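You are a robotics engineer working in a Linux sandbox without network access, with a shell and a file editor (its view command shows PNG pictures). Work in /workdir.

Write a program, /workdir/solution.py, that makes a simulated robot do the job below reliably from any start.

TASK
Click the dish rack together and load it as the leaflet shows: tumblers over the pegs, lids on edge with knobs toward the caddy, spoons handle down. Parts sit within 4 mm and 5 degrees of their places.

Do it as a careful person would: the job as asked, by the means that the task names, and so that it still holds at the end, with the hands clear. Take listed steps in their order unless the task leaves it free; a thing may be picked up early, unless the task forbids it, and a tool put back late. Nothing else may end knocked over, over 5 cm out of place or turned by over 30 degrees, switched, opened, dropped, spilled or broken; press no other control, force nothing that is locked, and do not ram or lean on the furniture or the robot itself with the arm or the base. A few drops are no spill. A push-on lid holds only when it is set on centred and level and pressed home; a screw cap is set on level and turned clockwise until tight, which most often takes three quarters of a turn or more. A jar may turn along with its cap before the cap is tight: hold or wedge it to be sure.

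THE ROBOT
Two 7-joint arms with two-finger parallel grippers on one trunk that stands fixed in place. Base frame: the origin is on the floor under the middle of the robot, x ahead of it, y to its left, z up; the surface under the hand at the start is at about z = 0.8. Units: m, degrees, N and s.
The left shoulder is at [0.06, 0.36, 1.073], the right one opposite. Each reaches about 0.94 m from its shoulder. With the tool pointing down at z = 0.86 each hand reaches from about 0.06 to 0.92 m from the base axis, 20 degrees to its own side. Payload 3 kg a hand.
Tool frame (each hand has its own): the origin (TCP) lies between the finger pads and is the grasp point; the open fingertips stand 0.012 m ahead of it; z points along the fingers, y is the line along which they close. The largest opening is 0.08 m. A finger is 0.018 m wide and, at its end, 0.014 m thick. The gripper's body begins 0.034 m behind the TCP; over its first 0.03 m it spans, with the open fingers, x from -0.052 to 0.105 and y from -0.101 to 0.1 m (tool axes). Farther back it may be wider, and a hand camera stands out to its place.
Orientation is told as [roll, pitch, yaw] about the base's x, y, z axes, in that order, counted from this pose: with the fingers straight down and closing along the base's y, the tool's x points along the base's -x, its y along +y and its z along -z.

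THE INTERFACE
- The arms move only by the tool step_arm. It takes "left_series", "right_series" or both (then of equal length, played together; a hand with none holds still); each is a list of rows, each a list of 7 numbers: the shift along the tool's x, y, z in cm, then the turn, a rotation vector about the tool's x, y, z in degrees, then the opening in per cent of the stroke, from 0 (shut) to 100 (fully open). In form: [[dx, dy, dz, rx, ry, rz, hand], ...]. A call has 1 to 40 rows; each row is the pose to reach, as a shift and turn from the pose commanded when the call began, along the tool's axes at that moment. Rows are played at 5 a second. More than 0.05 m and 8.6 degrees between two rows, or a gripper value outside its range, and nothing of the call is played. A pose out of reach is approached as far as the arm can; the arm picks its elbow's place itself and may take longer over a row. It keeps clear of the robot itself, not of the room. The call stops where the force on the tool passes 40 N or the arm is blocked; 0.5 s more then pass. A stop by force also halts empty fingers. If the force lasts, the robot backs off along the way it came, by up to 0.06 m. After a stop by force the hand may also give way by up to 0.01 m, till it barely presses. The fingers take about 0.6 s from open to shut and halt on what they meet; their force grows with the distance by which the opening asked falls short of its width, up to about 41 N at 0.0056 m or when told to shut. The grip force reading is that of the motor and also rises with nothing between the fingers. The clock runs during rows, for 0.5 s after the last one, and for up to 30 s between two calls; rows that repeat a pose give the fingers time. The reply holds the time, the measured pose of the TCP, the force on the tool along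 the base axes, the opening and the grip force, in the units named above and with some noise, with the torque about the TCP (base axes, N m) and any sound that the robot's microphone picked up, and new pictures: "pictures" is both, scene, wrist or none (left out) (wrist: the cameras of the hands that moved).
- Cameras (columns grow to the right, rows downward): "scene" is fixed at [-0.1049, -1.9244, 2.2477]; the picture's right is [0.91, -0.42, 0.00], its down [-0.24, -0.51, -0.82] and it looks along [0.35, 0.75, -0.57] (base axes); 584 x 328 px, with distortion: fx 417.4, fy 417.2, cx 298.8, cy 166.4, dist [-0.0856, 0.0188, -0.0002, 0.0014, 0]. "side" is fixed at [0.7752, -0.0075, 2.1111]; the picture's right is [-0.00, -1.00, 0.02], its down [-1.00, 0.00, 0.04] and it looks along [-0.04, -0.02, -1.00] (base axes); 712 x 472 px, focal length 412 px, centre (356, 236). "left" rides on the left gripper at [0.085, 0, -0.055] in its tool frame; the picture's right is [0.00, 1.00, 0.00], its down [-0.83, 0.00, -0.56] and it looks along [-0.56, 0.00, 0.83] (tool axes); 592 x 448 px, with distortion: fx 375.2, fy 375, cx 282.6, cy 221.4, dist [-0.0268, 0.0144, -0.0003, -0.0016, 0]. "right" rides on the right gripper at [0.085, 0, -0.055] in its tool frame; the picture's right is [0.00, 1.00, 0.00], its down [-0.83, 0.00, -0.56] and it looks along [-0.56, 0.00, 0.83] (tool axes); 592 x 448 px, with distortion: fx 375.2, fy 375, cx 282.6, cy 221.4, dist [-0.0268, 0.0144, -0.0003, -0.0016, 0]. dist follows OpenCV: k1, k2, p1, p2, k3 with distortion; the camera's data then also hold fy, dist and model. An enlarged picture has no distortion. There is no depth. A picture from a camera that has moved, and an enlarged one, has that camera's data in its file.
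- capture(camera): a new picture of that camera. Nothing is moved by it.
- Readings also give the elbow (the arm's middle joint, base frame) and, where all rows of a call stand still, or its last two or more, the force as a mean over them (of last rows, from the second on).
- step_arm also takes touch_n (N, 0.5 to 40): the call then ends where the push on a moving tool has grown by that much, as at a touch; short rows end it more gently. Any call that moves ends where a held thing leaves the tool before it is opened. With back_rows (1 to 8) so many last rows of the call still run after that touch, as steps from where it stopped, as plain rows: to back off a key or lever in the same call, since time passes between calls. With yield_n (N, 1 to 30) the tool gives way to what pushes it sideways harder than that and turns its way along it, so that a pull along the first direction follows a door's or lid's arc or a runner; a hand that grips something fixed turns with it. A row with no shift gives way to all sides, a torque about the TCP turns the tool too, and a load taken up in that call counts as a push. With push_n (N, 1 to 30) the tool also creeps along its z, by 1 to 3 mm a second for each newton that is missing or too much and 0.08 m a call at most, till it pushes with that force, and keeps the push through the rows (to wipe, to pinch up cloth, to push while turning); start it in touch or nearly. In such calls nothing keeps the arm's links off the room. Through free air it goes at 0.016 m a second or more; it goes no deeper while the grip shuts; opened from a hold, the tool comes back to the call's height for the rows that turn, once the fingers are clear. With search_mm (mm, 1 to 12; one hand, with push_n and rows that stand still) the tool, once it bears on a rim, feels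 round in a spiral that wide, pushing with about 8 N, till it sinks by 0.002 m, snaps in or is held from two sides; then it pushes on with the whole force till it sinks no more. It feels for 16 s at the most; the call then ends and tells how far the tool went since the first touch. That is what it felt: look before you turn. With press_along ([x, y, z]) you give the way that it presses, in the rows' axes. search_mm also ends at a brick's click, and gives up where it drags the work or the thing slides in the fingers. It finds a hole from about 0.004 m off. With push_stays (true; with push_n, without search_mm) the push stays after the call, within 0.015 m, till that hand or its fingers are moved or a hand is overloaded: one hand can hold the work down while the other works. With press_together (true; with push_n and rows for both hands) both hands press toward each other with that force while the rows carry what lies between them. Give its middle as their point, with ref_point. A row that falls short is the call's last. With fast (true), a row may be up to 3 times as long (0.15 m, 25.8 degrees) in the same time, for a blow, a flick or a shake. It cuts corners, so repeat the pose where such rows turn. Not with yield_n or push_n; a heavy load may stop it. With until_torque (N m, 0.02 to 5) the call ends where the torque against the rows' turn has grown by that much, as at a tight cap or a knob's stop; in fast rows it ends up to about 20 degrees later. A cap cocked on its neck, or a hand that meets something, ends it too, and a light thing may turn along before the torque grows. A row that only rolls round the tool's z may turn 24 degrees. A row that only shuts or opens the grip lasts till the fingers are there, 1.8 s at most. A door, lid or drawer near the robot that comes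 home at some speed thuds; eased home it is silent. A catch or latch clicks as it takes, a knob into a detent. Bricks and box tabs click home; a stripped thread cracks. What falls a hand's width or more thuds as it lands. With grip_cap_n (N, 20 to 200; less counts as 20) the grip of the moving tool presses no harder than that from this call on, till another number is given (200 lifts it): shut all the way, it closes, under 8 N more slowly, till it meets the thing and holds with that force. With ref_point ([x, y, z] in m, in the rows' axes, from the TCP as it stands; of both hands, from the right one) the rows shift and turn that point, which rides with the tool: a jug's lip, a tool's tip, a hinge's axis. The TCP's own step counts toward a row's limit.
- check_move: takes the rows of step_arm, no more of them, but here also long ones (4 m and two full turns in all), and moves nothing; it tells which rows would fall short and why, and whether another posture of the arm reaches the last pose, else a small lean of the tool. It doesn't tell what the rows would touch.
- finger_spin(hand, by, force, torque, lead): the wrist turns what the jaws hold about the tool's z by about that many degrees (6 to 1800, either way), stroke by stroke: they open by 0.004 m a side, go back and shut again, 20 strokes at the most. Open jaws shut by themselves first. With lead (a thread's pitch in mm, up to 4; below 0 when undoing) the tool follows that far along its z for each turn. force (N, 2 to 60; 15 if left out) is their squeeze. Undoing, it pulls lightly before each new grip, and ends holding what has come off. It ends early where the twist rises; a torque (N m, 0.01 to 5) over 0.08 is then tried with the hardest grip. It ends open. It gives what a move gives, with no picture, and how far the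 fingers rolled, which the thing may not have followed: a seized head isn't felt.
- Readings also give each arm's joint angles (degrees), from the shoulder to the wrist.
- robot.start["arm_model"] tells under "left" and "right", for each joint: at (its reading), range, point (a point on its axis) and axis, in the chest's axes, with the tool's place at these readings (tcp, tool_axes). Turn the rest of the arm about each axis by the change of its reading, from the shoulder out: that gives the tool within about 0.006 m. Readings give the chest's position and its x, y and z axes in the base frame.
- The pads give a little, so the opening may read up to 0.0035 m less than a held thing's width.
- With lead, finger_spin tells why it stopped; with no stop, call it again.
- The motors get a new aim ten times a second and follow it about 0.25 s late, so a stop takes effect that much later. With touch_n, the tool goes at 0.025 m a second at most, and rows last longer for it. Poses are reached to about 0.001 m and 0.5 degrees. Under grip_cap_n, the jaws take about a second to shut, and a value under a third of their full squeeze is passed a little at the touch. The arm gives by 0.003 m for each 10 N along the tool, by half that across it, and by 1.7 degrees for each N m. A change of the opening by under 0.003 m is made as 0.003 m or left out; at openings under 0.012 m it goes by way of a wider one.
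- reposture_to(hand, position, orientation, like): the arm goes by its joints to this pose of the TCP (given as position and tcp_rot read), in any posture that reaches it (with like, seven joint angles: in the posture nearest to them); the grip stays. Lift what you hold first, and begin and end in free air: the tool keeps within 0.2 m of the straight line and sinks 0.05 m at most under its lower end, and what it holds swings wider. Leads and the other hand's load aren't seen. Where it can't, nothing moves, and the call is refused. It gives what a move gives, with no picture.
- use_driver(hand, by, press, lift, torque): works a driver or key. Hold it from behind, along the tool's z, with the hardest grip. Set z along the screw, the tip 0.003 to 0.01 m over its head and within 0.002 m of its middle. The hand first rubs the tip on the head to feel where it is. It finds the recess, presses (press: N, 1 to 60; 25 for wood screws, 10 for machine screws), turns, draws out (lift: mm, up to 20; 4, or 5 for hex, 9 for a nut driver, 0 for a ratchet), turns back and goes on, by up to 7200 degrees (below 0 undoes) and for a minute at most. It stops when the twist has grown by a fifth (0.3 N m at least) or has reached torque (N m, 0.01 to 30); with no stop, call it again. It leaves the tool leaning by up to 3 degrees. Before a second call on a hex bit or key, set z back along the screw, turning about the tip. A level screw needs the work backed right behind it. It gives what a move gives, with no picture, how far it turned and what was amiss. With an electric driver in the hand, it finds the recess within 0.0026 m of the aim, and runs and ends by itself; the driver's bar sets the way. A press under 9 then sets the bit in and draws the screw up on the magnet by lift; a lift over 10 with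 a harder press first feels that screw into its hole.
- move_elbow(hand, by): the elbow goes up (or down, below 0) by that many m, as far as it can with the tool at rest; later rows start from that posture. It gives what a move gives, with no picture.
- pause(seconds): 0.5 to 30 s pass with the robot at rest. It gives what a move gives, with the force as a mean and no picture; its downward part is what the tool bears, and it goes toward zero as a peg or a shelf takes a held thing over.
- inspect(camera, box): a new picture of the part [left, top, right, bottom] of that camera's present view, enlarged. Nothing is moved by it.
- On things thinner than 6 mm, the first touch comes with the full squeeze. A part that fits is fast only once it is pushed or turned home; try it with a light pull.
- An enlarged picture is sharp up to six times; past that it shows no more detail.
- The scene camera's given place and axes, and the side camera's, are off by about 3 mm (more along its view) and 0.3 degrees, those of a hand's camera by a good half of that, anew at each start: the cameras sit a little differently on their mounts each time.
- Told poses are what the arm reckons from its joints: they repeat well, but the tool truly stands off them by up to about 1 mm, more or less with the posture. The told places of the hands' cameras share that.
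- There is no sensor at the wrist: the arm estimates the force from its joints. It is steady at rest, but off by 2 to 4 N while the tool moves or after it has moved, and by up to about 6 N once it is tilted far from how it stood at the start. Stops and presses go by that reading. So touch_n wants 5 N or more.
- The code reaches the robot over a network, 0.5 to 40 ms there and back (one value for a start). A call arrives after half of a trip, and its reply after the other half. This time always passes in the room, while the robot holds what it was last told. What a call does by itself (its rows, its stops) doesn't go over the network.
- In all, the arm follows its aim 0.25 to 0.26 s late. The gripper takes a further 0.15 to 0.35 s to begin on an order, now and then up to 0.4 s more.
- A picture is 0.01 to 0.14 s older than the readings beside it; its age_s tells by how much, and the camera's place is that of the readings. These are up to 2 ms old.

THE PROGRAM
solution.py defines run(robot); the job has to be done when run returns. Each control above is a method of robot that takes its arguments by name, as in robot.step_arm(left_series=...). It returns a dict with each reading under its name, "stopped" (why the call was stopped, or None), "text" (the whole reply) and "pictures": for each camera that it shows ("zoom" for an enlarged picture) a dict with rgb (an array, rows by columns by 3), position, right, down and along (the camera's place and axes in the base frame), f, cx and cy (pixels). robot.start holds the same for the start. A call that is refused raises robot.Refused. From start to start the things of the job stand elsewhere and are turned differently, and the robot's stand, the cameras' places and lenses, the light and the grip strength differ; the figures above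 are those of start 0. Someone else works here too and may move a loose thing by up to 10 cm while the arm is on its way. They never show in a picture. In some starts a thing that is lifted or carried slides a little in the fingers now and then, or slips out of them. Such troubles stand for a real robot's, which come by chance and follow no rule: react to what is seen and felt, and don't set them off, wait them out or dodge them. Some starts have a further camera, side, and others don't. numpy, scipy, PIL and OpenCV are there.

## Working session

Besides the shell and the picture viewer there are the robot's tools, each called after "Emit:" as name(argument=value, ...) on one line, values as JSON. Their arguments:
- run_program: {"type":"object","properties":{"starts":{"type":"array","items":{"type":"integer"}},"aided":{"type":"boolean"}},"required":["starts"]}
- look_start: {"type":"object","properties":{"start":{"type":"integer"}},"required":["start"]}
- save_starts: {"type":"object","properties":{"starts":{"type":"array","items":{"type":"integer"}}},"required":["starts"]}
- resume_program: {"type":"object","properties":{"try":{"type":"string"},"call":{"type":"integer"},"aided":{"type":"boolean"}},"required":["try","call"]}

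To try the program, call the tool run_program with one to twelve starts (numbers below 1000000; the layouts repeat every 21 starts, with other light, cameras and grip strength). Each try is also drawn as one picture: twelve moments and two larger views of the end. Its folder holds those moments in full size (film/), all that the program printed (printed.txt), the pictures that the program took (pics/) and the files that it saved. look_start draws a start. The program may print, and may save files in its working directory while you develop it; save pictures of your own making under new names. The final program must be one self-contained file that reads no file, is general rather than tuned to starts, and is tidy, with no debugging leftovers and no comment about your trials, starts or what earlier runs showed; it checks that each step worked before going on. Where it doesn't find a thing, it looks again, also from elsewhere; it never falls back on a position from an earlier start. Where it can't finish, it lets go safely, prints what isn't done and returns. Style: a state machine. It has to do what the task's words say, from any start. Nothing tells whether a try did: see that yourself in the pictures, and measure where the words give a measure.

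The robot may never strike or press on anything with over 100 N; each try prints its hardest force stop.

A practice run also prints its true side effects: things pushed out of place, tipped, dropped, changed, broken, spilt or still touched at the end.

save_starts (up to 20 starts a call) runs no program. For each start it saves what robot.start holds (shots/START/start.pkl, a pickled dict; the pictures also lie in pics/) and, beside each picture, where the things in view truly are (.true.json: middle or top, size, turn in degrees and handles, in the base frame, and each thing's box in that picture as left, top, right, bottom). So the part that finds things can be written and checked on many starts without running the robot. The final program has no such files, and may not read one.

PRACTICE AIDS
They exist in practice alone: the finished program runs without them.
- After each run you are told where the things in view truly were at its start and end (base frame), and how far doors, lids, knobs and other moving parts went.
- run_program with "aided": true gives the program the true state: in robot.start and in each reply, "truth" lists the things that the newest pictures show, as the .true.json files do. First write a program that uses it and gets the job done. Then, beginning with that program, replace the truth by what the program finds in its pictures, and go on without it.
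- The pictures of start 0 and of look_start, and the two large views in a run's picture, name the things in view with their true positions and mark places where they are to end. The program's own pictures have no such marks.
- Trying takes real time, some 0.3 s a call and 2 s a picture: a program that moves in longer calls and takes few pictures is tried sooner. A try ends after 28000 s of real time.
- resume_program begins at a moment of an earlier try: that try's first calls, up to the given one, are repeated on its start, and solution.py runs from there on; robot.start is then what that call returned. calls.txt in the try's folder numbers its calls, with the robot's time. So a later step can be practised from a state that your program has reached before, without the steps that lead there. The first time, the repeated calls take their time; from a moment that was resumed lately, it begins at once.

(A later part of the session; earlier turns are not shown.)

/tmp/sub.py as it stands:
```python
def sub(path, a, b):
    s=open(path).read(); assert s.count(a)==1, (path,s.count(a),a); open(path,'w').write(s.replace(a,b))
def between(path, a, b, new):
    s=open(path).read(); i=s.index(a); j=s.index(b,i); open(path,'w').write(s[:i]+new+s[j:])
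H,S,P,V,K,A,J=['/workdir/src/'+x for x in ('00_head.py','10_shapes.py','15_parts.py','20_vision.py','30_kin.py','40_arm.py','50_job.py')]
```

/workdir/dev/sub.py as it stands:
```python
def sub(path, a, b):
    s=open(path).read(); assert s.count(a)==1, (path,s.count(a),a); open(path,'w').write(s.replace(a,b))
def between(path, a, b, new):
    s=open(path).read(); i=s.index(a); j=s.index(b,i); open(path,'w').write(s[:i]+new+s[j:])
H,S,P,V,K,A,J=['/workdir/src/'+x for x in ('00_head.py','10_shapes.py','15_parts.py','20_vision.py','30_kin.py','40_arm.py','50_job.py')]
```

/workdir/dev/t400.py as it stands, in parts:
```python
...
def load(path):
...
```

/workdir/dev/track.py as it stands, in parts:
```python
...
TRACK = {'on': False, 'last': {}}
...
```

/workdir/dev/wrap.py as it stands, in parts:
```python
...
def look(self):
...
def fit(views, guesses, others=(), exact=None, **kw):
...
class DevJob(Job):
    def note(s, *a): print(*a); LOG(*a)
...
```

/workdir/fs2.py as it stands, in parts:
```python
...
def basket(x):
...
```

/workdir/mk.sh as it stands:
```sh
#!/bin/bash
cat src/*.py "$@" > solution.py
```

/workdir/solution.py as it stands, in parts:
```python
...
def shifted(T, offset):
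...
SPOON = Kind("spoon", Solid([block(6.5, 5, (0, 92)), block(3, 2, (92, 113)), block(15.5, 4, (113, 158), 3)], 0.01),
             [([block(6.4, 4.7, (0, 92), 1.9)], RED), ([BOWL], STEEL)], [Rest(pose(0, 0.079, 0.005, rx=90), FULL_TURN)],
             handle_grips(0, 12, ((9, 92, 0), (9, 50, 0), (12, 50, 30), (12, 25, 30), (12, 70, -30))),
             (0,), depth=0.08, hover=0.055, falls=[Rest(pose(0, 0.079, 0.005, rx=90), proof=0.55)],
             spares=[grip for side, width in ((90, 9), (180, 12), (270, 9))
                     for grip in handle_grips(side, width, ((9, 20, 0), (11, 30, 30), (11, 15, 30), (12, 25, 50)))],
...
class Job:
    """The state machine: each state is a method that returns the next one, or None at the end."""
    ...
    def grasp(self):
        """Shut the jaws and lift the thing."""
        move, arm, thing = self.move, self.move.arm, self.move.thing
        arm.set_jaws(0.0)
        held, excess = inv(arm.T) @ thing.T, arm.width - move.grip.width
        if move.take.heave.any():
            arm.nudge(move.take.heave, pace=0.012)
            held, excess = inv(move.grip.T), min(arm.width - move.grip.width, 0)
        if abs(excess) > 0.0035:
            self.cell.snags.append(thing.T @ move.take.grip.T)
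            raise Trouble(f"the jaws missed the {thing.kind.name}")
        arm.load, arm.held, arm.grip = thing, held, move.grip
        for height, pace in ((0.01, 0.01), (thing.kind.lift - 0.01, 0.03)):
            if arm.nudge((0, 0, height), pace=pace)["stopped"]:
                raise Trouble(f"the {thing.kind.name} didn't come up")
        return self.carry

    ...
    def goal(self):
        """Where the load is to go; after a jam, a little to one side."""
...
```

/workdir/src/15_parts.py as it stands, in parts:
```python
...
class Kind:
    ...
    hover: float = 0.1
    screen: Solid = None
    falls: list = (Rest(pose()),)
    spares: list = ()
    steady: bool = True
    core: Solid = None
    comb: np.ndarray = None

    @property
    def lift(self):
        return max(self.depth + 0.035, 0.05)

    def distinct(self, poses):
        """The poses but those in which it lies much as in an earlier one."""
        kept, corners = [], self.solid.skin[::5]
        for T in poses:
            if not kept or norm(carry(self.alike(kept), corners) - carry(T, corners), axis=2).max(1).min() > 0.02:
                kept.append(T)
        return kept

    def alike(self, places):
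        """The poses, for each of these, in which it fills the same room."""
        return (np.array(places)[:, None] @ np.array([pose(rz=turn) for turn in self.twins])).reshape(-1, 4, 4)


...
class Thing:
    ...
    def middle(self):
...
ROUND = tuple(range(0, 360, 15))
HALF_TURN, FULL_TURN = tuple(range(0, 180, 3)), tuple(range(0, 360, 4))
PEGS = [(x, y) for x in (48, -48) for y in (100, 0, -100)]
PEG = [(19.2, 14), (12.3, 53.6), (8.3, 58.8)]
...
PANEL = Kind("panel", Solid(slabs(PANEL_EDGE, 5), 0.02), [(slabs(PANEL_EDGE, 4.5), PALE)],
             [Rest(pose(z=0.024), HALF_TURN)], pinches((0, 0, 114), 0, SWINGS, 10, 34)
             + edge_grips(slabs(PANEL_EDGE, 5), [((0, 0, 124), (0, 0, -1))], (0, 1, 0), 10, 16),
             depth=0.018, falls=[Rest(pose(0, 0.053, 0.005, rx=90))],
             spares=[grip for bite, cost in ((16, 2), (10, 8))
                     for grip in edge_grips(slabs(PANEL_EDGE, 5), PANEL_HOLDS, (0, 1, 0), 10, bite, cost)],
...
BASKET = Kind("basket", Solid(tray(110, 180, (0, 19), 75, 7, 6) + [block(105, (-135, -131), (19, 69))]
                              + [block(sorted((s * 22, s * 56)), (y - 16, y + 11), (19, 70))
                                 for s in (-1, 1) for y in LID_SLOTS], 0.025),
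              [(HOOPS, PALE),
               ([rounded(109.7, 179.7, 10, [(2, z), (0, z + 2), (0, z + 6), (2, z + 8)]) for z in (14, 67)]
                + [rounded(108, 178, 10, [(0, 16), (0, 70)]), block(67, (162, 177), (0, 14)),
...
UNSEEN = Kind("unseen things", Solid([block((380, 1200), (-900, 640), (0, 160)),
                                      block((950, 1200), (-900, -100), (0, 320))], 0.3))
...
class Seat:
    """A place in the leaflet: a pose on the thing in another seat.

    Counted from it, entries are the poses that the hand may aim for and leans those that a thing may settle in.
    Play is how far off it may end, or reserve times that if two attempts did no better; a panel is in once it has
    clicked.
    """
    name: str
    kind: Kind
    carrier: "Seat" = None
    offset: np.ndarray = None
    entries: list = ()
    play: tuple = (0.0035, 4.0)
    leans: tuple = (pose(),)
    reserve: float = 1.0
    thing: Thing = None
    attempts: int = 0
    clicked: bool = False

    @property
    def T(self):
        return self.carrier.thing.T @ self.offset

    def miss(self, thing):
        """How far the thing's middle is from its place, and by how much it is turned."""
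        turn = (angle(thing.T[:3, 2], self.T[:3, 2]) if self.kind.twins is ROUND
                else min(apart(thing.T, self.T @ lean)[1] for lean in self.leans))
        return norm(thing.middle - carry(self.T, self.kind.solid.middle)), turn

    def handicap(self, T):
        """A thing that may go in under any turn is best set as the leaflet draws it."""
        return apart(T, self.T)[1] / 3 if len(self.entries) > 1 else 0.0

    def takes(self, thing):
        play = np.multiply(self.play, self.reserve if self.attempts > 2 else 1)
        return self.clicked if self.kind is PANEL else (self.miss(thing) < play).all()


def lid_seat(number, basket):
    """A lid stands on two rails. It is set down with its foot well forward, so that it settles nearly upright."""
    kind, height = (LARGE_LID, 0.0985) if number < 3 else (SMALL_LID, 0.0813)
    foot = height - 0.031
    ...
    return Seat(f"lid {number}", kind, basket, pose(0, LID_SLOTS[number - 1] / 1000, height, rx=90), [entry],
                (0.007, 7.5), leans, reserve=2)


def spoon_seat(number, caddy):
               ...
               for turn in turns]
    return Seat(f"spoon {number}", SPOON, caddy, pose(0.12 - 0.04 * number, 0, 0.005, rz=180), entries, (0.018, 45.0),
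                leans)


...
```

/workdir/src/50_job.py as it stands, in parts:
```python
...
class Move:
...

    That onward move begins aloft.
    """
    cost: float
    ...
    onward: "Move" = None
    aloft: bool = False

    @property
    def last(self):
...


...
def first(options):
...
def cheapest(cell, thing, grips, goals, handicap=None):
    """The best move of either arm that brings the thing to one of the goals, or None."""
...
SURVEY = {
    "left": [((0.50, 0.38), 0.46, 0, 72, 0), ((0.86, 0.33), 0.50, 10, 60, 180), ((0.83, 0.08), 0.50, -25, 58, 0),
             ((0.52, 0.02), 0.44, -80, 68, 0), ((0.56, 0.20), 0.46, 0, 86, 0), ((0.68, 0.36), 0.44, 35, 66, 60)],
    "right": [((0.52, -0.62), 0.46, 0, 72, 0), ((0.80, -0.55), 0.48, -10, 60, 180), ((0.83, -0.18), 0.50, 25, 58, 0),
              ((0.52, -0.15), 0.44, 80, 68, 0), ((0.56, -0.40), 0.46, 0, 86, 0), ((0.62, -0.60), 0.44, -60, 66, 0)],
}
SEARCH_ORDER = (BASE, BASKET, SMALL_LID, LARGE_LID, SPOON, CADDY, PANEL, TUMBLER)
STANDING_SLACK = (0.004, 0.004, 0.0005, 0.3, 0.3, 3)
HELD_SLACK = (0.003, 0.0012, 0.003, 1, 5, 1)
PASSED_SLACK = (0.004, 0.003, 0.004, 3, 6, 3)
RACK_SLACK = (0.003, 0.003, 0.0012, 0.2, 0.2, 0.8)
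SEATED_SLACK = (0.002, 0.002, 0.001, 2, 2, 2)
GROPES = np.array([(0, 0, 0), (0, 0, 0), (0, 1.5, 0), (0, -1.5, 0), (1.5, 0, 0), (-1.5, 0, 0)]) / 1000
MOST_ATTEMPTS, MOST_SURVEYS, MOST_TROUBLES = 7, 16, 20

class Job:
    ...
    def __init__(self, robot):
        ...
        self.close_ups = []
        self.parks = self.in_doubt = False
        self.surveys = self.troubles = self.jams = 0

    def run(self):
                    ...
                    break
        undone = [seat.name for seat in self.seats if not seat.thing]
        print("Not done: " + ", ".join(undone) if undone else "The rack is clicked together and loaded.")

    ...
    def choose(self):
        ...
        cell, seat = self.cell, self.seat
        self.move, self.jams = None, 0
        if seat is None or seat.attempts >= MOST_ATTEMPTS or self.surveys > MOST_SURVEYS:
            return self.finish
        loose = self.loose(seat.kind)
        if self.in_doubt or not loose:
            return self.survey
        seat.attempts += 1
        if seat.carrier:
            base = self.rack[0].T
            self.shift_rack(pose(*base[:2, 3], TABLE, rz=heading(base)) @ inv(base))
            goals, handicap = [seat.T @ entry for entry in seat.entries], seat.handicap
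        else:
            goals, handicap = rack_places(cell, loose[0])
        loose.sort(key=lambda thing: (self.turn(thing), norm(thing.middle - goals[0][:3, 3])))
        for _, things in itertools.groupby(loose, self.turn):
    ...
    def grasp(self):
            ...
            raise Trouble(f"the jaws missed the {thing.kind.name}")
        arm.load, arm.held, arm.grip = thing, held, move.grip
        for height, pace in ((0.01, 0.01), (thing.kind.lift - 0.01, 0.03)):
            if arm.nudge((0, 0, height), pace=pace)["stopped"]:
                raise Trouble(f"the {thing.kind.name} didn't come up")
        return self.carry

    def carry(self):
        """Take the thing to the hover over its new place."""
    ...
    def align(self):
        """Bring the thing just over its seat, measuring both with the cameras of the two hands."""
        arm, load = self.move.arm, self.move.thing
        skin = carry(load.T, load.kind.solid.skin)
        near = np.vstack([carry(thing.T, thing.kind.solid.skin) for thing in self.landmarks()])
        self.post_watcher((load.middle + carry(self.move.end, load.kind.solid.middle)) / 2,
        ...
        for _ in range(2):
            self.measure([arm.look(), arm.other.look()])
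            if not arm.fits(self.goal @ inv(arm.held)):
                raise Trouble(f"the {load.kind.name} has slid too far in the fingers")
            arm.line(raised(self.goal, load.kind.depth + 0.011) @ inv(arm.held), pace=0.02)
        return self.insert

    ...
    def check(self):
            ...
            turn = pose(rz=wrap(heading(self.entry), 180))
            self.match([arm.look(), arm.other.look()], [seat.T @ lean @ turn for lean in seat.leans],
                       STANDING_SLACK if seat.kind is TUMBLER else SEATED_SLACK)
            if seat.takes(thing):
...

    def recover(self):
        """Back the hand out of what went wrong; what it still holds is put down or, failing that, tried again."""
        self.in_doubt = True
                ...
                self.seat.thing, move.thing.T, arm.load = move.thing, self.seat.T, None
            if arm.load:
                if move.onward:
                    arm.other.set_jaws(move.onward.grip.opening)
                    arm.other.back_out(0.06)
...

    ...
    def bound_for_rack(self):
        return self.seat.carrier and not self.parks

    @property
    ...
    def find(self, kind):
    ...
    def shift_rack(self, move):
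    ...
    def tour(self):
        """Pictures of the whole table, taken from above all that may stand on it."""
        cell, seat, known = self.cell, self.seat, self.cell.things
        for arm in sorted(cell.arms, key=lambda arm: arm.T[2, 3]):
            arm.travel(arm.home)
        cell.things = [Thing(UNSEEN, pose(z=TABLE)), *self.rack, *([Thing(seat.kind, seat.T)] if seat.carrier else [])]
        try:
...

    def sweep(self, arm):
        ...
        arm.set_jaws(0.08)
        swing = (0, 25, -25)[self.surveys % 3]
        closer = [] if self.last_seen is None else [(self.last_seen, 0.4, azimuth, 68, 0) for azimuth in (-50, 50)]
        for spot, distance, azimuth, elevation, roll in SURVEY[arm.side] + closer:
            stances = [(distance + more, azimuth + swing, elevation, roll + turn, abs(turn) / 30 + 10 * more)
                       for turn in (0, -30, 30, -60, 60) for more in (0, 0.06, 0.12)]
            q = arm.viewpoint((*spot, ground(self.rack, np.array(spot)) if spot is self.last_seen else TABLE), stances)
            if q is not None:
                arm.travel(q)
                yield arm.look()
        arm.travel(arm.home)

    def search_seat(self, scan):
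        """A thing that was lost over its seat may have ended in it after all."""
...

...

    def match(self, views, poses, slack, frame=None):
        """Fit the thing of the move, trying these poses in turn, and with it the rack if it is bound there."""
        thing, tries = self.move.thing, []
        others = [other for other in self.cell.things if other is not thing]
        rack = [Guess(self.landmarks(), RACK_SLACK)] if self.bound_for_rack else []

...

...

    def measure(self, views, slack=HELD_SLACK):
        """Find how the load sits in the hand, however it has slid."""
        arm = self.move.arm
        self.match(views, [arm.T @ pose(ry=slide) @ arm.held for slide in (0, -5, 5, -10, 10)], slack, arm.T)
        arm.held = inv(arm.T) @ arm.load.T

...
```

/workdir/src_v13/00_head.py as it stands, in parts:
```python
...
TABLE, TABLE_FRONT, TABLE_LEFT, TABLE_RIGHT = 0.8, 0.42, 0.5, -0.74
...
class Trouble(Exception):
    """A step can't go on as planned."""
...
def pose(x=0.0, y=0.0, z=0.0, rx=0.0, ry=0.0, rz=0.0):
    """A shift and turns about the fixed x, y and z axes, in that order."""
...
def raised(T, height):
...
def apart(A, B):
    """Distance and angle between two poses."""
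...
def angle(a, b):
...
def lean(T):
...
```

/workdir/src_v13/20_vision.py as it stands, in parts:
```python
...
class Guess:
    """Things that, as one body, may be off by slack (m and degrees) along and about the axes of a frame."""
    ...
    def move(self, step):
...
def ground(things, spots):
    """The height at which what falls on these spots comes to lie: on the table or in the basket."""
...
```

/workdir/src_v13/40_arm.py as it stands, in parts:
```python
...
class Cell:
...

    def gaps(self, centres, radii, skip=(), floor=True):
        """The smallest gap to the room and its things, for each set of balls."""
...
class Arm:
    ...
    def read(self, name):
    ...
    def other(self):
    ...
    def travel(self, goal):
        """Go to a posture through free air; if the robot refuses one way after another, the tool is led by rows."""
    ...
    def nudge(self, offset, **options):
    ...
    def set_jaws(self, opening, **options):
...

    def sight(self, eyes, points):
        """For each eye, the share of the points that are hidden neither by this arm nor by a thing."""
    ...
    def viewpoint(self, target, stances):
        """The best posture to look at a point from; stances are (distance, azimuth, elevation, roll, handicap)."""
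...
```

View /workdir/runs/060_start348/film.png

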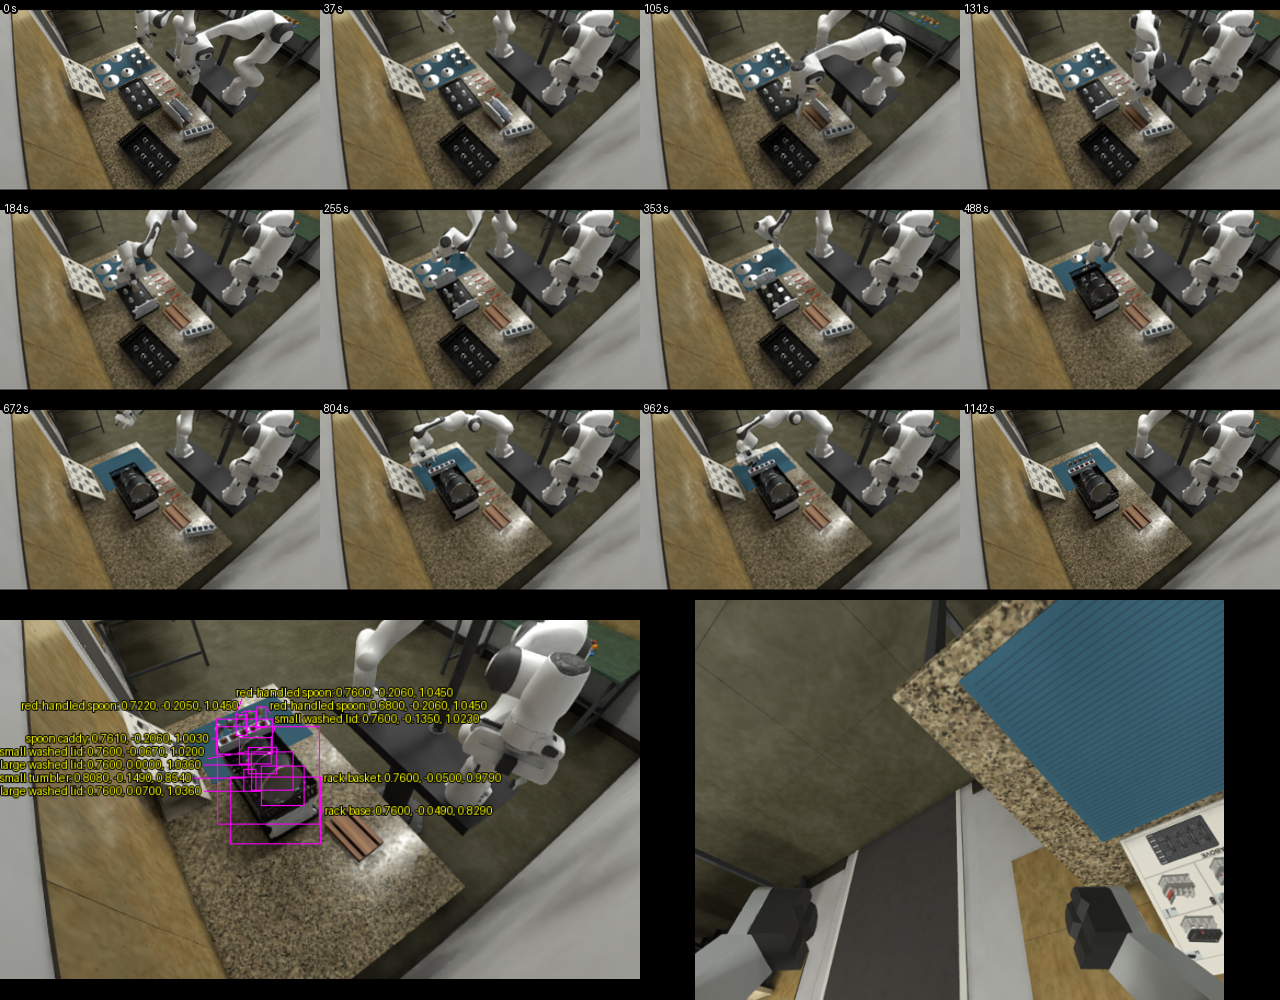

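```bash
cd /workdir && cat dev/wrap.py dev/drop.py dev/track.py; ls dev | grep -v '^t[0-9]' | tr '\n' ' '; cat dev/all9.sh; wc -l dev/sim.py
```

```text
# ================= development wrapper (not part of the final program)
import os as _os, pickle as _pickle, time as _time, zlib as _zlib, traceback as _tb
RESUME = THINGS = EXP = None
_os.makedirs('rec', exist_ok=True)
_log = open('log.txt', 'w')
def LOG(*a): _log.write(' '.join(str(x) for x in a) + '\n'); _log.flush()
def R1(v, k=1000): return '[' + ' '.join('%.1f' % (x * k) for x in v) + ']'
KINDS = {k.name: k for k in list(globals().values()) if isinstance(k, Kind)}
KINDS['mat with the leaflet behind it'] = MAT
class Spy:
    def __init__(s, robot): s._r = robot; s.start = robot.start; s.Refused = robot.Refused; s.n = 0; s.truth = []; s.t = 0
    def __getattr__(s, name):
        def f(**kw):
            try: l = getattr(s._r, name)(**kw)
            except s.Refused as e:
                LOG('  REFUSED', name, str(e)[:300]); raise
            s.n += 1; s.t = l.get('time_s', s.t)
            if 'truth' in l and l.get('pictures'): s.truth = l['truth']
            h = kw.get('hand') or ('left' if 'left_series' in kw else 'right' if 'right_series' in kw else None)
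            if h:
                extra = [x[:200] for x in l['text'].split('\n') if not x.startswith(('left_', 'right_', 'chest', 'time_s', 'pictures', 'left joints', 'right joints', 'stops so far', 'truth'))]
                LOG(f"  #{s.n} t={l['time_s']} {h[0]} {name[:4]} p={l[h+'_position']} r={l[h+'_tcp_rot']} F={l[h+'_force']} w={l[h+'_grip_width']}", *extra)
                if any('heard' in x and 'snap' not in x for x in extra): print(f'  #{s.n}', *[x[:40] for x in extra])
            return l
        return f
_look = Arm.look
def look(self):
    v = _look(self); v.n = self.cell.robot.n; v.truth = self.cell.robot.truth; v.tool = self.T; return v
Arm.look = look
def pack(v):
    d = dict(v.__dict__); d['arm'] = v.arm.side; d['tone'] = v.arm.table_tone; d['mount'] = v.arm.mount
    d['robot_depth'] = _zlib.compress(v.robot_depth.astype(np.float16).tobytes()); d['rgb'] = cv2.imencode('.png', v.rgb)[1]; return d
_fit, _seen, TAG = fit, set(), ['']
def fit(views, guesses, others=(), exact=None, **kw):
    out = _fit(views, guesses, others, exact, **kw)
    if TAG[0] != 'survey':
        if views[0].n not in _seen:
            _seen.add(views[0].n)
            _pickle.dump(dict(views=[pack(v) for v in views], guesses=[([(t.kind.name, t.T) for t in g.things], g.slack, g.frame) for g in guesses],
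                              others=[(t.kind.name, t.T) for t in others if all(t not in g.things for g in guesses)], exact=exact is not None),
                         open(f'rec/{views[0].n:04d}_{TAG[0]}_{guesses[0].things[0].kind.name.split()[-1]}.pkl', 'wb'))
        txt = []
        for g, m in zip(guesses, out):
            d = untwist(inv(g.frame) @ m.move @ g.frame); txt.append(f'{g.things[0].kind.name} {R1(d[:3])} {R1(d[3:], 57.3)} s={m.support:.2f} n={int(100*m.weakest)}')
        LOG(f'    fit@{views[0].n}', TAG[0], ' | '.join(txt))
    return out
_Scan = Scan
class Scan(_Scan):
    def __init__(s, views, *a, **k):
        _pickle.dump(dict(views=[pack(v) for v in views], guesses=[], others=[(t.kind.name, t.T) for t in a[0]], exact=False), open(f'rec/{views[0].n:04d}_survey.pkl', 'wb'))
        _Scan.__init__(s, views, *a, **k)
class DevJob(Job):
    def note(s, *a): print(*a); LOG(*a)
    def save(s):
        c = s.cell
        _pickle.dump(dict(things=[(t.kind.name, t.T) for t in c.things], seats=[c.things.index(x.thing) if x.thing else None for x in s.seats],
                          arms=[(a.mount, a.table_tone, a.opening) for a in c.arms], start={k: v for k, v in s.start0.items() if k != 'pictures'}),
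                     open(f'rec/state{c.robot.n:04d}.pkl', 'wb'))
for _name in [n for n, f in vars(Job).items() if callable(f) and n in 'survey choose approach grasp carry hand_over set_down align insert release check recover put_aside inspect finish'.split()]:
    def _wrap(name):
        def state(s):
            TAG[0] = name; LOG('STATE', name, s.seat.name if s.seat else '')
            if name == 'choose': s.save()
            t = _time.time()
            seat = s.seat
            try: nxt = getattr(Job, name)(s)
            except Trouble as e: LOG('TROUBLE', e); print(f'#{s.cell.robot.n}', s.seat.name if s.seat else '', end=' '); raise
            if name == 'survey': s.note('survey', s.surveys, 'missing', [k.name for k in SEARCH_ORDER if sum(t.kind is k for t in s.cell.things) < sum(x.kind is k for x in s.seats)]); LOG(*[f'{t.kind.name}{R1(t.middle)}{heading(t.T):.0f}' for t in s.cell.things])
            if name == 'choose' and s.move and nxt == s.approach:
                m = s.move; s.head = f"#{s.cell.robot.n} {s.seat.name}{' HAND' if m.onward else ' PARK' if s.parks else ''} {m.arm.side[0]}{[g is m.grip for g in [*m.thing.kind.grips, *m.thing.kind.spares]].index(True)}/{m.cost:.0f}{' scoop%.0f' % apart(m.take.grip.T, m.grip.T)[1] if m.take.heave.any() else ''}"; (s.note if m.thing.fallen else LOG)(s.head, R1(m.thing.middle), R1(m.end[:3, 3]))
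            if name == 'check':
                th = s.move.thing
                if seat.carrier and not s.parks:
                    d = carry(inv(seat.carrier.thing.T), th.middle) - carry(seat.offset, th.kind.solid.middle)
                    (LOG if seat.thing else s.note)(s.head, R1(d), '%.1f' % seat.miss(th)[1], '' if seat.thing else 'REJECTED')
                else: LOG(s.head, R1(th.middle[:2]), '%.0f' % heading(th.T))
            if name == 'insert' and nxt == s.align: s.note(f'#{s.cell.robot.n} jam', seat.name)
            return nxt
        state.__name__ = name
        return state
    setattr(DevJob, _name, _wrap(_name))
def run(robot):
    spy = Spy(robot); t0 = _time.time(); cv2.setNumThreads(1)
    try:
        import ctypes
            for name in ('openblas_set_num_threads', 'openblas_set_num_threads64_', 'scipy_openblas_set_num_threads', 'scipy_openblas_set_num_threads64_'):
                if hasattr(ctypes.CDLL(lib), name): getattr(ctypes.CDLL(lib), name)(1); LOG('one thread', lib, _os.environ.get('OMP_NUM_THREADS'))
    except Exception as e: LOG('threads', e)
    if RESUME:
        d = _pickle.load(open(RESUME, 'rb')); spy.start = d['start']; spy.n = int(RESUME[-8:-4])
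    job = DevJob(spy); job.start0 = spy.start
    if RESUME:
        c = job.cell; c.reading = robot.start; c.things = [Thing(KINDS[k], T) for k, T in d['things']]
        for x, k in zip(job.seats, d['seats']): x.thing = None if k is None else c.things[k]
        if not job.find(STAND): c.things.append(Thing(STAND, job.find(MAT)[0].T @ pose(0.29, 0.34)))
        for a, v in zip(c.arms, d['arms']): a.mount, a.table_tone, a.opening = v
        job.surveys = 1; first = job.survey
        def once(): del job.survey; return job.choose
        job.survey = once
    if THINGS:
        rack = [(x, x.thing) for x in job.seats if x.thing]; hold = job.find(HOLDER)
        c.things = [Thing(KINDS[k], T) for k, T in _pickle.load(open(THINGS, 'rb'))]
        for x, old in rack: x.thing = min(job.find(old.kind), key=lambda t: norm(t.middle - old.middle))
    (EXP or DevJob.run)(job)
    print('calls', spy.n, 'sim', spy.t, 'real %.0f' % (_time.time() - t0))

# ---- practice only: let go of things in mid carry
DROPS = lambda rng: []      # seat names
STOP_AFTER = STOP_SEAT = None           # end the run after so many surveys
_carry, _survey, _choose = DevJob.carry, DevJob.survey, DevJob.choose
def carry_(s):
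    if not hasattr(s, 'rng'):
        s.rng = np.random.default_rng(int(abs(s.start0['left_position'][0] * 1e4 + s.start0['right_position'][1] * 1e7)) + SEED)
        s.drops = list(DROPS(s.rng))
    if s.seat.name in s.drops and not s.in_doubt:
        s.drops.remove(s.seat.name)
        arm = s.move.arm; route = arm.route(s.move.leave.q_loaded, [])
        legs = np.array([norm(b - a) ** 0.5 for a, b in zip([arm.q] + route, route)])
        at = s.rng.uniform(0.05, 0.85) * legs.sum(); k = int(np.searchsorted(np.cumsum(legs), at)); share = 1 - (np.cumsum(legs)[k] - at) / legs[k]
        for q in route[:k]:
            T = arm.chain.forward(q)[0][0]; s.cell.call('reposture_to', hand=arm.side, position=T[:3, 3].tolist(), orientation=roll_pitch_yaw(T), like=q.tolist())
        n = max(int(np.abs(route[k] - arm.q).max() / 8), 6); u = (1 - np.cos(np.pi * np.arange(1, n + 1) / n)) / 2
        Ts = arm.chain.forward(arm.q + u[:, None] * (route[k] - arm.q))[0]; T0 = arm.chain.forward(arm.q)[0][0]; rows = []
        for T, x in zip(Ts, u):
            d = untwist(inv(T0) @ T); rows.append([*(100 * d[:3]), *np.degrees(d[3:]), 0 if x < share else min(100, 1250 * (s.move.grip.width + 0.008))])
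        rows = np.array(rows + rows[-1:] * 3).tolist()
        s.note('DROP', s.seat.name, f'leg {k + 1}/{len(route)} share {share:.2f}', R1(Ts[np.searchsorted(u, share)][:3, 3]))
        s.cell.call('step_arm', **{arm.side + '_series': rows}, fast=True, pictures='none')
        arm.nudge((0, 0, 0.05)); arm.load = None
        raise Trouble('dropped on purpose')
    return _carry(s)
carry_.__name__ = 'carry'; DevJob.carry = carry_
def choose_(s):
    if STOP_AFTER and s.surveys >= STOP_AFTER or s.seat and s.seat.name == STOP_SEAT: s.save(); return None
    return _choose(s)
choose_.__name__ = 'choose'; DevJob.choose = choose_
def survey_(s):
    nxt = _survey(s)
    return s.choose if STOP_AFTER and s.surveys >= STOP_AFTER else nxt
survey_.__name__ = 'survey'; DevJob.survey = survey_
SEED = 0
SKIP = lambda job: ()
DevJob.seat = property(lambda s: next((x for x in s.seats if not x.thing and not (s.surveys and x.name in SKIP(s))), None))

# ---- practice only: log how the things in the basket truly move from call to call
_get = Spy.__getattr__
TRACK = {'on': False, 'last': {}}
def _tracked(s, name):
    f = _get(s, name)
    def g(**kw):
        l = f(**kw)
        if TRACK['on'] and 'truth' in l:
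            now = {(t['name'][:5], *[round(1000 * x) for x in t['centre']], t['tilt'], round(t['yaw'])) for t in l['truth']
                   if 0.97 < t['centre'][2] < 1.06 and abs(t['centre'][0] - 0.76) < 0.15 and -0.38 < t['centre'][1] < 0.12}
            last = TRACK['last']; new = sorted(t for t in now if t not in last.values())
            for t in new:
                key = next((k for k, o in last.items() if o[0] == t[0] and norm(np.subtract(o[1:3], t[1:3])) < 19), len(last))
                last[key] = t
            if new: LOG('      TRUE', s.n, name[:4], *new, '(%d listed)' % len(l['truth']))
        return l
    return g
Spy.__getattr__ = _tracked
_finish = DevJob.finish
def finish2(s):
    for c in ('left', 'right', 'scene'): s.cell.robot.capture(camera=c)
    print('END', *[' '.join(map(str, t[1:5])) + ';' for t in TRACK['last'].values() if t[0][:3] in ('sma', 'red', 'lar')])
    return _finish(s)
finish2.__name__ = 'finish'; DevJob.finish = finish2
_choose2 = DevJob.choose
def choose2(s):
    TRACK['on'] = bool(s.seats[9].thing)
    return _choose2(s)
choose2.__name__ = 'choose'; DevJob.choose = choose2
SKIP = lambda job: [f'tumbler {n}' for n in range(1, 7)]
all9.sh all_find.py base_lib.py crop.py drop.py drops.py e1.py e10.py e11.py e12.py e13.py e14.py e2.py e20.py e21.py e22.py e23.py e24.py e25.py e26.py e27.py e28.py e3.py e30.py e31.py e32.py e4.py e40.py e41.py e5.py e50.py e6.py e7.py e8.py e9.py ends.py exp.py fake.py frompics.py keep.py land.py lids.py mont.py offl.py par.sh pics3.py plan_fall.py rand.py rec.py refind.py regress.py resurvey.py rshow.py scene.py seg.sh shape.py sim.py simbase.py simbasket.py simroute.py spy.py state0640.pkl sub.py sup.py svw.py tcrop.py tdiag.py top.py tr.sh track.py tum.py tumb.py weak.py why.py wrap.py xlib.py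 export OMP_NUM_THREADS=1 OPENBLAS_NUM_THREADS=1; python $1 0 1 2 3 4 5 6 7 8 9 10 > /tmp/a.txt 2>&1 & python $1 11 12 13 14 15 16 17 18 19 20 > /tmp/b.txt 2>&1; wait; cat /tmp/a.txt /tmp/b.txt
54 dev/sim.py
```

```bash
cd /workdir && cat dev/sim.py; sed -n 45,106p src/00_head.py; grep -n "resume" -r dev/*.py | head
```

```text
# kinematic dry run of the whole job on a surveyed layout
exec(open('dev/fake.py').read())
kinds={k.name:k for k in list(globals().values()) if isinstance(k,Kind)}
class Kin:
    class Refused(Exception): pass
    def __init__(s,start): s.start=start; s.l=dict(start); s.job=None; s.calls=0; s.travel=0
    def arm(s,h): return [a for a in s.job.cell.arms if a.side==h][0]
    def put(s,h,q):
        T=s.arm(h).chain.forward(q)[0][0]; s.l=dict(s.l); s.l.update({h+'_position':T[:3,3],h+'_tcp_rot':roll_pitch_yaw(T),h+'_joint angles':q,'stopped':None,'text':'snap'}); s.calls+=1; return s.l
    def reposture_to(s,hand,position,orientation,like): s.travel+=1; a=s.arm(hand); s.top=max(getattr(s,'top',0),a.chain.forward(np.linspace(a.q,like,10))[0][:,2,3].max()); return s.put(hand,np.array(like))
    def step_arm(s,**kw):
        h='left' if 'left_series' in kw else 'right'; a=s.arm(h); T0=a.T; q=a.q[None]
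        for r in kw[h+'_series']:
            q,c=a.chain.solve((T0@twist(np.r_[np.array(r[:3])/100,np.radians(r[3:6])]))[None],q,8)
            if not np.isfinite(c[0]): print('   IK short',h)
        s.put(h,q[0]); s.l[h+'_grip_width']=r[6]/1250 if r[6] else s.job.move.grip.width; return s.l
def fit(views,guesses,*a,**k): return [Match(np.eye(4),1.0,1.0) for g in guesses]
Arm.look=lambda s:None
class Dry(Job):
    def survey(s):
        if s.surveys: return s.finish
        s.surveys=1
        for a in s.cell.arms: s.cell.reading=s.cell.robot.put(a.side,a.home)
        return s.choose
    def carry(s):
        r=s.cell.robot; r.top=0; n=r.travel; x=Job.carry(s); s.log.append('h%d:%d'%(r.top*100-80,r.travel-n)) if len(sys.argv)<3 else 0; return x
    def approach(s):
        m=s.move; s.log.append(f"{s.seat.name[:3]}{'P' if s.parks else ''}:{m.arm.side[0]}{[g is m.grip for g in [*m.thing.kind.grips,*m.thing.kind.spares]].index(True)}/{m.cost:.0f}"+(f'@{m.end[0,3]:.2f},{m.end[1,3]:.2f},{heading(m.end):.0f}' if s.parks or not s.seat.carrier else ''))
        return Job.approach(s)
    def finish(s):
        if s.seat:
            k=s.seat.kind; th=[t for t in s.cell.things if t.kind is k and t not in s.rack][0]
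            for a in s.cell.arms if len(sys.argv)<3 else ():
                print('   why',s.seat.name,a.side,a.visits(th,k.grips,k.alike([th.T]))[0].min(1).round(0),a.visits(th,k.grips,k.alike([s.seat.T@s.seat.entries[0]]))[0].min(1).round(0) if s.seat.carrier else '')
            pickle.dump([(t.kind.name,t.T) for t in s.cell.things],open(f'/tmp/stuck{n}.pkl','wb'))
    def post_watcher(s,*a):
        o=s.move.arm.other; q=o.q; Job.post_watcher(s,*a)
        if np.allclose(q,o.q): s.log.append('NOWATCH')
_route,_pass=Arm.route,Arm.passable
def passable(s,a,b,m): s.m=m; return _pass(s,a,b,m)
def route(s,*a):
    t=time.time(); out=_route(s,*a); j=s.cell.robot.job
    if s.m<0.01: j.log.append('TIGHT%s'%('L' if s.load else 'E'))
    if time.time()-t>8: j.log.append('SLOW%.0f'%(time.time()-t))
    return out
Arm.route,Arm.passable=route,passable
import builtins
def print(*a,**k):
    if not str(a[0]).startswith('The rack'): builtins.print(*[str(x)[:60] for x in a],**k)
for n in map(int,sys.argv[1:]):
    d=pickle.load(open(f'sv/{n}.pkl','rb')); r=Kin(d['start']); j=r.job=Dry(r); j.log=[]; t=time.time()
    j.cell.things=th=[Thing(kinds[k],T) for k,T in pickle.load(open(f'sv/found{n}.pkl','rb'))]
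    p=[x for x in th if x.kind is PANEL]; th.append(Thing(HOLDER,pose(*(p[0].middle+p[1].middle)[:2]/2,TABLE,rz=heading(p[0].T))))
    j.run(); print(n,'%.0fs'%(time.time()-t),r.calls,r.travel,*[x for x in j.log if len(sys.argv)<3 or '@' in x or '/' not in x or float(x.split('/')[1])>(7 if 'spo' in x else 4)],flush=True)
    T[..., :3, 3] = step[..., :3]
    return T


def untwist(T):
    return np.r_[T[:3, 3], Rotation.from_matrix(T[:3, :3]).as_rotvec()]


def carry(T, points):
    """Points moved by a pose, or by each of a stack of poses."""
    shift = T[:3, 3] if T.ndim == 2 else T[..., None, :3, 3]
    return np.asarray(points, float) @ T[..., :3, :3].swapaxes(-1, -2) + shift


def shifted(T, offset):
    out = T.copy()
    out[..., :3, 3] += offset
    return out


def raised(T, height):
    return shifted(T, (0.0, 0.0, height))


def apart(A, B):
    """Distance and angle between two poses."""
    step = untwist(inv(A) @ B)
    return float(norm(step[:3])), math.degrees(norm(step[3:]))


def unit(v):
    v = np.asarray(v, float)
    return v / (norm(v, axis=-1, keepdims=True) + 1e-12)


def angle(a, b):
    return math.degrees(math.acos(np.clip(unit(a) @ unit(b), -1.0, 1.0)))


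def wrap(degrees, period=360.0):
    return (degrees + period / 2) % period - period / 2


def heading(T):
    return math.degrees(math.atan2(T[1, 0], T[0, 0]))


def roll_pitch_yaw(T):
    """A tool pose's orientation as the robot counts it."""
    R = T @ pose(ry=180)
    yaw = heading(R)
    R = pose(rz=-yaw) @ R
    return [math.degrees(math.atan2(-R[1, 2], R[1, 1])), math.degrees(math.atan2(-R[2, 0], R[0, 0])), yaw]


def lean(T):
    return angle(T[:3, 2], (0, 0, 1))


def tool(point, azimuth=0.0, tilt=0.0, flipped=False):
    """The TCP at a point, fingers down but swung by tilt toward the azimuth; the camera trails unless flipped."""
    return pose(*point, ry=-tilt, rz=azimuth) @ pose(ry=180, rz=180 if flipped else 0)
```

```bash
cd /workdir && grep -n "[^_.a-z]lean(" src/*.py; python - <<'E'
exec(open('/workdir/dev/sub.py').read())
sub(H,'''def lean(T):
    return angle(T[:3, 2], (0, 0, 1))


''','')
sub(P,'''    Play is how far off it may end, or reserve times that if two attempts did no better; a panel is in once it has
    clicked.
''','''    Play is by how much a thing may miss it and still count as in it; a panel is in once it has clicked.
''')
sub(P,'''    play: tuple = (0.0035, 4.0)
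    leans: tuple = (pose(),)
    reserve: float = 1.0
    thing: Thing = None
    attempts: int = 0
''','''    play: tuple = (0.0035, 4.0, 4.0)
    leans: tuple = (pose(),)
    thing: Thing = None
    attempts: int = 0
    touch_ups: int = 0
''')
between(P,'''    def miss(self, thing):''','''    def handicap(self, T):''','''    @property
    def roomy(self):
        return len(self.leans) > 1

    @property
    def askew(self):
        """Whether it is filled, but with its thing farther off than the task allows."""
        return bool(self.roomy and self.thing) and (np.array(self.miss(self.thing)) > TOLERANCE).any()

    def miss(self, thing):
        """How far the thing's middle is from its place, by how much it leans, and by how much it is turned in all."""
        tilt = angle(thing.T[:3, 2], self.T[:3, 2])
        return (norm(thing.middle - carry(self.T, self.kind.solid.middle)), tilt,
                tilt if self.kind.twins is ROUND else apart(thing.T, self.T)[1])

''')
sub(P,'''        play = np.multiply(self.play, self.reserve if self.attempts > 2 else 1)
        return self.clicked if self.kind is PANEL else (self.miss(thing) < play).all()
''','''        return self.clicked if self.kind is PANEL else np.less(self.miss(thing), self.play).all()
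''')
sub(P,'''(np.array(self.miss(self.thing)) > TOLERANCE).any()''','''np.greater(self.miss(self.thing), TOLERANCE).any()''')
sub(P,'''(0.007, 7.5), leans, reserve=2)''','''(0.014, 15, 15), leans)''')
sub(P,'''entries, (0.018, 45.0),
                leans)''','''entries,
                (0.018, 20, 180), leans)''')
sub(P,'''PEGS = [(x, y)''','''TOLERANCE = (0.004, 5.0, 5.0)
PEGS = [(x, y)''')

sub(A,'''    def sight(self, eyes, points):''','''    def look_round(self, sights):
        """Pictures from about these sights, each a point with a distance, azimuth, elevation and roll; ends at home."""
        self.set_jaws(0.08)
        for target, distance, azimuth, elevation, roll in sights:
            q = self.viewpoint(target, [(distance + more, azimuth, elevation, roll + turn, abs(turn) / 30 + 10 * more)
                                        for turn in (0, -30, 30, -60, 60) for more in (0, 0.06, 0.12)])
            if q is not None:
                self.travel(q)
                yield self.look()
        self.travel(self.home)

    def sight(self, eyes, points):''')
sub(A,'''    def gaps(self, centres, radii, skip=(), floor=True):''','''    def go_home(self):
        for arm in sorted(self.arms, key=lambda arm: arm.T[2, 3]):
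            arm.travel(arm.home)

    def gaps(self, centres, radii, skip=(), floor=True):''')

sub(J,'''    That onward move begins aloft.
''','''    That onward move begins aloft. A move in place only straightens the thing in its seat.
''')
sub(J,'''    aloft: bool = False
''','''    aloft: bool = False
    in_place: bool = False
''')
sub(J,'''SEARCH_ORDER = (''','''REVIEW = {"left": [(-35, 35), (0, 45)], "right": [(20, 40), (60, 25)]}
SEARCH_ORDER = (''')
sub(J,'''MOST_ATTEMPTS, MOST_SURVEYS, MOST_TROUBLES = 7, 16, 20''','''MOST_ATTEMPTS, MOST_TOUCH_UPS, MOST_SURVEYS, MOST_TROUBLES = 7, 3, 16, 20''')
sub(J,'''        self.parks = self.in_doubt = False
''','''        self.parks = self.in_doubt = self.review_due = False
''')
sub(J,'''        undone = [seat.name for seat in self.seats if not seat.thing]
''','''        undone = [seat.name + " (in, but askew)" * bool(seat.thing) for seat in self.seats
                  if not seat.thing or seat.askew]
''')
sub(J,'''        self.move, self.jams = None, 0
        if seat is None or seat.attempts >= MOST_ATTEMPTS or self.surveys > MOST_SURVEYS:
            return self.finish
        loose = self.loose(seat.kind)
        if self.in_doubt or not loose:
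            return self.survey
        seat.attempts += 1
''','''        self.move, self.jams = None, 0
        if self.review_due and not (seat and seat.roomy):
            return self.review
        if seat is None or seat.attempts >= MOST_ATTEMPTS or self.surveys > MOST_SURVEYS:
            return self.finish
        loose = self.loose(seat.kind)
        if self.in_doubt or not loose:
            return self.survey
        if seat.roomy:
            self.review_due, seat.thing = True, first(filter(seat.takes, loose))
            if seat.thing:
                return self.choose
        seat.attempts += 1
''')
sub(J,'''        arm.load, arm.held, arm.grip = thing, held, move.grip
''','''        arm.load, arm.held, arm.grip = thing, held, move.grip
        if move.in_place:
            arm.nudge((0, 0, 0.003))
            return self.align
''')
sub(J,'''        arm, load = self.move.arm, self.move.thing
        skin = carry(load.T''','''        arm, load = self.move.arm, self.move.thing
        height, slack = (0.004, PASSED_SLACK) if self.move.in_place else (load.kind.depth + 0.011, HELD_SLACK)
        skin = carry(load.T''')
sub(J,'''            self.measure([arm.look(), arm.other.look()])
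            if not arm.fits''','''            self.measure([arm.look(), arm.other.look()], slack)
            if not arm.fits''')
sub(J,'''raised(self.goal, load.kind.depth + 0.011) @ inv(arm.held), pace=0.02)''','''raised(self.goal, height) @ inv(arm.held), pace=0.004 if self.move.in_place else 0.02)''')
sub(J,'''            self.match([arm.look(), arm.other.look()], [seat.T @ lean @ turn for lean in seat.leans],
''','''            self.match([arm.look(), arm.other.look()], thing, [seat.T @ lean @ turn for lean in seat.leans],
''')
sub(J,'''    def recover(self):
''','''    def review(self):
        """Measure the lids and spoons, which later work may have shaken, and plan to straighten one that is askew."""
        cell, seats = self.cell, [seat for seat in self.seats if seat.thing and seat.roomy]
        self.review_due, basket = False, self.find(BASKET)[0]
        cell.go_home()
        views = [view for arm in cell.arms for view in arm.look_round(
            (basket.middle + (0, 0, 0.07), 0.38, *sight, 0) for sight in REVIEW[arm.side])]
        self.shift_rack(fit(views, [Guess([basket], RACK_SLACK)], cell.things)[0].move)
        for seat in seats:
            thing, seat.thing = seat.thing, None
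            self.last_seen = thing.middle[:2]
            self.match(views, thing, [thing.T, *(seat.T @ lean for lean in seat.leans)], SEATED_SLACK)
            if not seat.takes(thing):
                raise Trouble(f"the {thing.kind.name} has left its seat")
            seat.thing = thing
        for seat in (seat for seat in seats if seat.askew and seat.touch_ups < MOST_TOUCH_UPS):
            goals = [seat.T @ entry for entry in seat.entries[:3]]
            if move := cheapest(cell, seat.thing, [*seat.kind.grips, *seat.kind.spares], goals, seat.handicap):
                self.move, self.entry = replace(move, in_place=True), inv(seat.T) @ move.end
                self.parks, self.review_due = False, True
                seat.thing, seat.touch_ups = None, seat.touch_ups + 1
                return self.approach
        return self.choose

    def recover(self):
''')
sub(J,'''            if arm.load:
                if move.onward:
''','''            if move.in_place:
                arm.load = None
            if arm.load:
                if move.onward:
''')
sub(J,'''        return self.seat.carrier and not self.parks
''','''        return self.move and self.seat.carrier and not self.parks
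''')
between(J,'''        for arm in sorted(cell.arms, key=lambda arm: arm.T[2, 3]):
            arm.travel(arm.home)
        cell.things = [Thing(UNSEEN''','''    def search_seat(self, scan):''','''        swing = (0, 25, -25)[self.surveys % 3]
        closer = [] if self.last_seen is None else [(self.last_seen, 0.4, azimuth, 68, 0) for azimuth in (-50, 50)]
        cell.go_home()
        cell.things = [Thing(UNSEEN, pose(z=TABLE)), *self.rack, *([Thing(seat.kind, seat.T)] if seat.carrier else [])]
        try:
            return [view for arm in cell.arms for view in arm.look_round(
                ((*spot, ground(self.rack, spot) if spot is self.last_seen else TABLE), distance, azimuth + swing, *rest)
                for spot, distance, azimuth, *rest in SURVEY[arm.side] + closer)]
        finally:
            cell.things = known

''')
sub(J,'''        """Pictures of the whole table, taken from above all that may stand on it."""''','''        """Pictures of the table and of where a thing was lost, from above all on it and from new sides each time."""''')
sub(J,'''    def match(self, views, poses, slack, frame=None):
        """Fit the thing of the move, trying these poses in turn, and with it the rack if it is bound there."""
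        thing, tries = self.move.thing, []
        others = [other for other in self.cell.things if other is not thing]
''','''    def match(self, views, thing, poses, slack, frame=None):
        """Fit a thing, trying these poses in turn, and with it the rack if a move is bound there."""
        others, tries = [other for other in self.cell.things if other is not thing], []
''')
sub(J,'''        self.match(views, [arm.T @ pose(ry=slide) @ arm.held for slide in (0, -5, 5, -10, 10)], slack, arm.T)
''','''        self.match(views, arm.load, [arm.T @ pose(ry=slide) @ arm.held for slide in (0, -5, 5, -10, 10)], slack, arm.T)
''')
E
awk 'length>120{print FILENAME": "FNR}' src/*.py; sed -i "s/put_aside inspect finish/review finish/; s/if name == 'choose' and s.move and nxt == s.approach/if name in ('choose', 'review') and s.move and nxt == s.approach/" dev/wrap.py; grep -n "seat.miss" dev/wrap.py
```

```text
src/00_head.py:100:def lean(T):
src/50_job.py: 575
77:                    (LOG if seat.thing else s.note)(s.head, R1(d), '%.1f' % seat.miss(th)[1], '' if seat.thing else 'REJECTED')
```

```bash
cd /workdir && python - <<'E'
exec(open('/workdir/dev/sub.py').read())
sub(J,'''        if seat.roomy:
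            self.review_due, seat.thing = True, first(filter(seat.takes, loose))
            if seat.thing:
                return self.choose
        seat.attempts += 1
''','''        if seat.roomy and any(map(seat.takes, loose)):
            seat.thing = first(filter(seat.takes, loose))
            return self.choose
        seat.attempts += 1
        self.review_due |= seat.roomy
''')
sub(J,'''        height, slack = (0.004, PASSED_SLACK) if self.move.in_place else (load.kind.depth + 0.011, HELD_SLACK)
''','''        height, pace, slack = ((0.004, 0.004, PASSED_SLACK) if self.move.in_place
                               else (load.kind.depth + 0.011, 0.02, HELD_SLACK))
''')
sub(J,'''pace=0.004 if self.move.in_place else 0.02)''','''pace=pace)''')
sub(J,'''            goals = [seat.T @ entry for entry in seat.entries[:3]]
''','''            goals = [seat.T @ entry for entry in seat.entries if apart(entry, pose())[1] < TOLERANCE[2]]
''')
sub(J,'''        closer = [] if self.last_seen is None else [(self.last_seen, 0.4, azimuth, 68, 0) for azimuth in (-50, 50)]
''','''        lost = [] if self.last_seen is None else [(*self.last_seen, ground(self.rack, self.last_seen))]
''')
sub(J,'''            return [view for arm in cell.arms for view in arm.look_round(
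                ((*spot, ground(self.rack, spot) if spot is self.last_seen else TABLE), distance, azimuth + swing, *rest)
                for spot, distance, azimuth, *rest in SURVEY[arm.side] + closer)]
''','''            return [view for arm in cell.arms for view in arm.look_round(
                [((*spot, TABLE), far, azimuth + swing, *rest) for spot, far, azimuth, *rest in SURVEY[arm.side]]
                + [(point, 0.4, azimuth + swing, 68, 0) for point in lost for azimuth in (-50, 50)])]
''')
E
awk 'length>120{print FILENAME": "FNR}' src/*.py
cat > dev/lean.py <<'E'

# ---- practice only: set lids and spoons in badly at first, so that they have to be straightened
_goal = Job.goal.fget
def goal_(s):
    T = _goal(s); seat = s.seat
    if not hasattr(s, 'rng2'): s.rng2 = np.random.default_rng(int(abs(s.start0['left_position'][0] * 1e4 + s.start0['right_position'][1] * 1e7))); s.bad = {}
    if seat.roomy and not s.move.in_place:
        if seat.name not in s.bad: s.bad[seat.name] = (s.rng2.random() < SHARE, s.rng2.choice([-1, 1], 2), s.rng2.random() < 0.4)
        bad, sign, both = s.bad[seat.name]
        if bad and seat.kind is SPOON: return T @ pose(rx=3.5 * sign[0], ry=3.5 * sign[1] * both)
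        if bad: return raised(shifted(T, -0.003 * T[:3, 2]), 0.004)
    return T
SHARE = 0.6
DevJob.goal = property(goal_)
_review = DevJob.review
def review_(s):
    try: return _review(s)
    finally:
        seats = [x for x in s.seats if x.roomy and (x.thing or x is s.seat and s.move)]
        s.note('REVIEW', *['%s%.1f/%.1f/%.1f' % (x.name[0] + x.name[-1] + (' ' if x.thing else '*'), *np.multiply(x.miss(x.thing or s.move.thing), (1000, 1, 1))) for x in seats],
               '| true', *[str(t[4]) for t in TRACK['last'].values() if t[0][:3] in ('sma', 'red', 'lar')])
review_.__name__ = 'review'; DevJob.review = review_
E
./mk.sh dev/wrap.py dev/drop.py dev/track.py dev/lean.py; python -c "
import ast;ast.parse(open('solution.py').read())"; grep -c . runs/060_start34[2-9]/printed.txt runs/060_start35*/printed.txt
```

```text
runs/060_start342/printed.txt:1
runs/060_start343/printed.txt:1
runs/060_start344/printed.txt:1
runs/060_start345/printed.txt:1
runs/060_start346/printed.txt:1
runs/060_start347/printed.txt:9
runs/060_start348/printed.txt:3
runs/060_start349/printed.txt:1
runs/060_start350/printed.txt:2
runs/060_start351/printed.txt:3
runs/060_start352/printed.txt:1
runs/060_start353/printed.txt:1
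```

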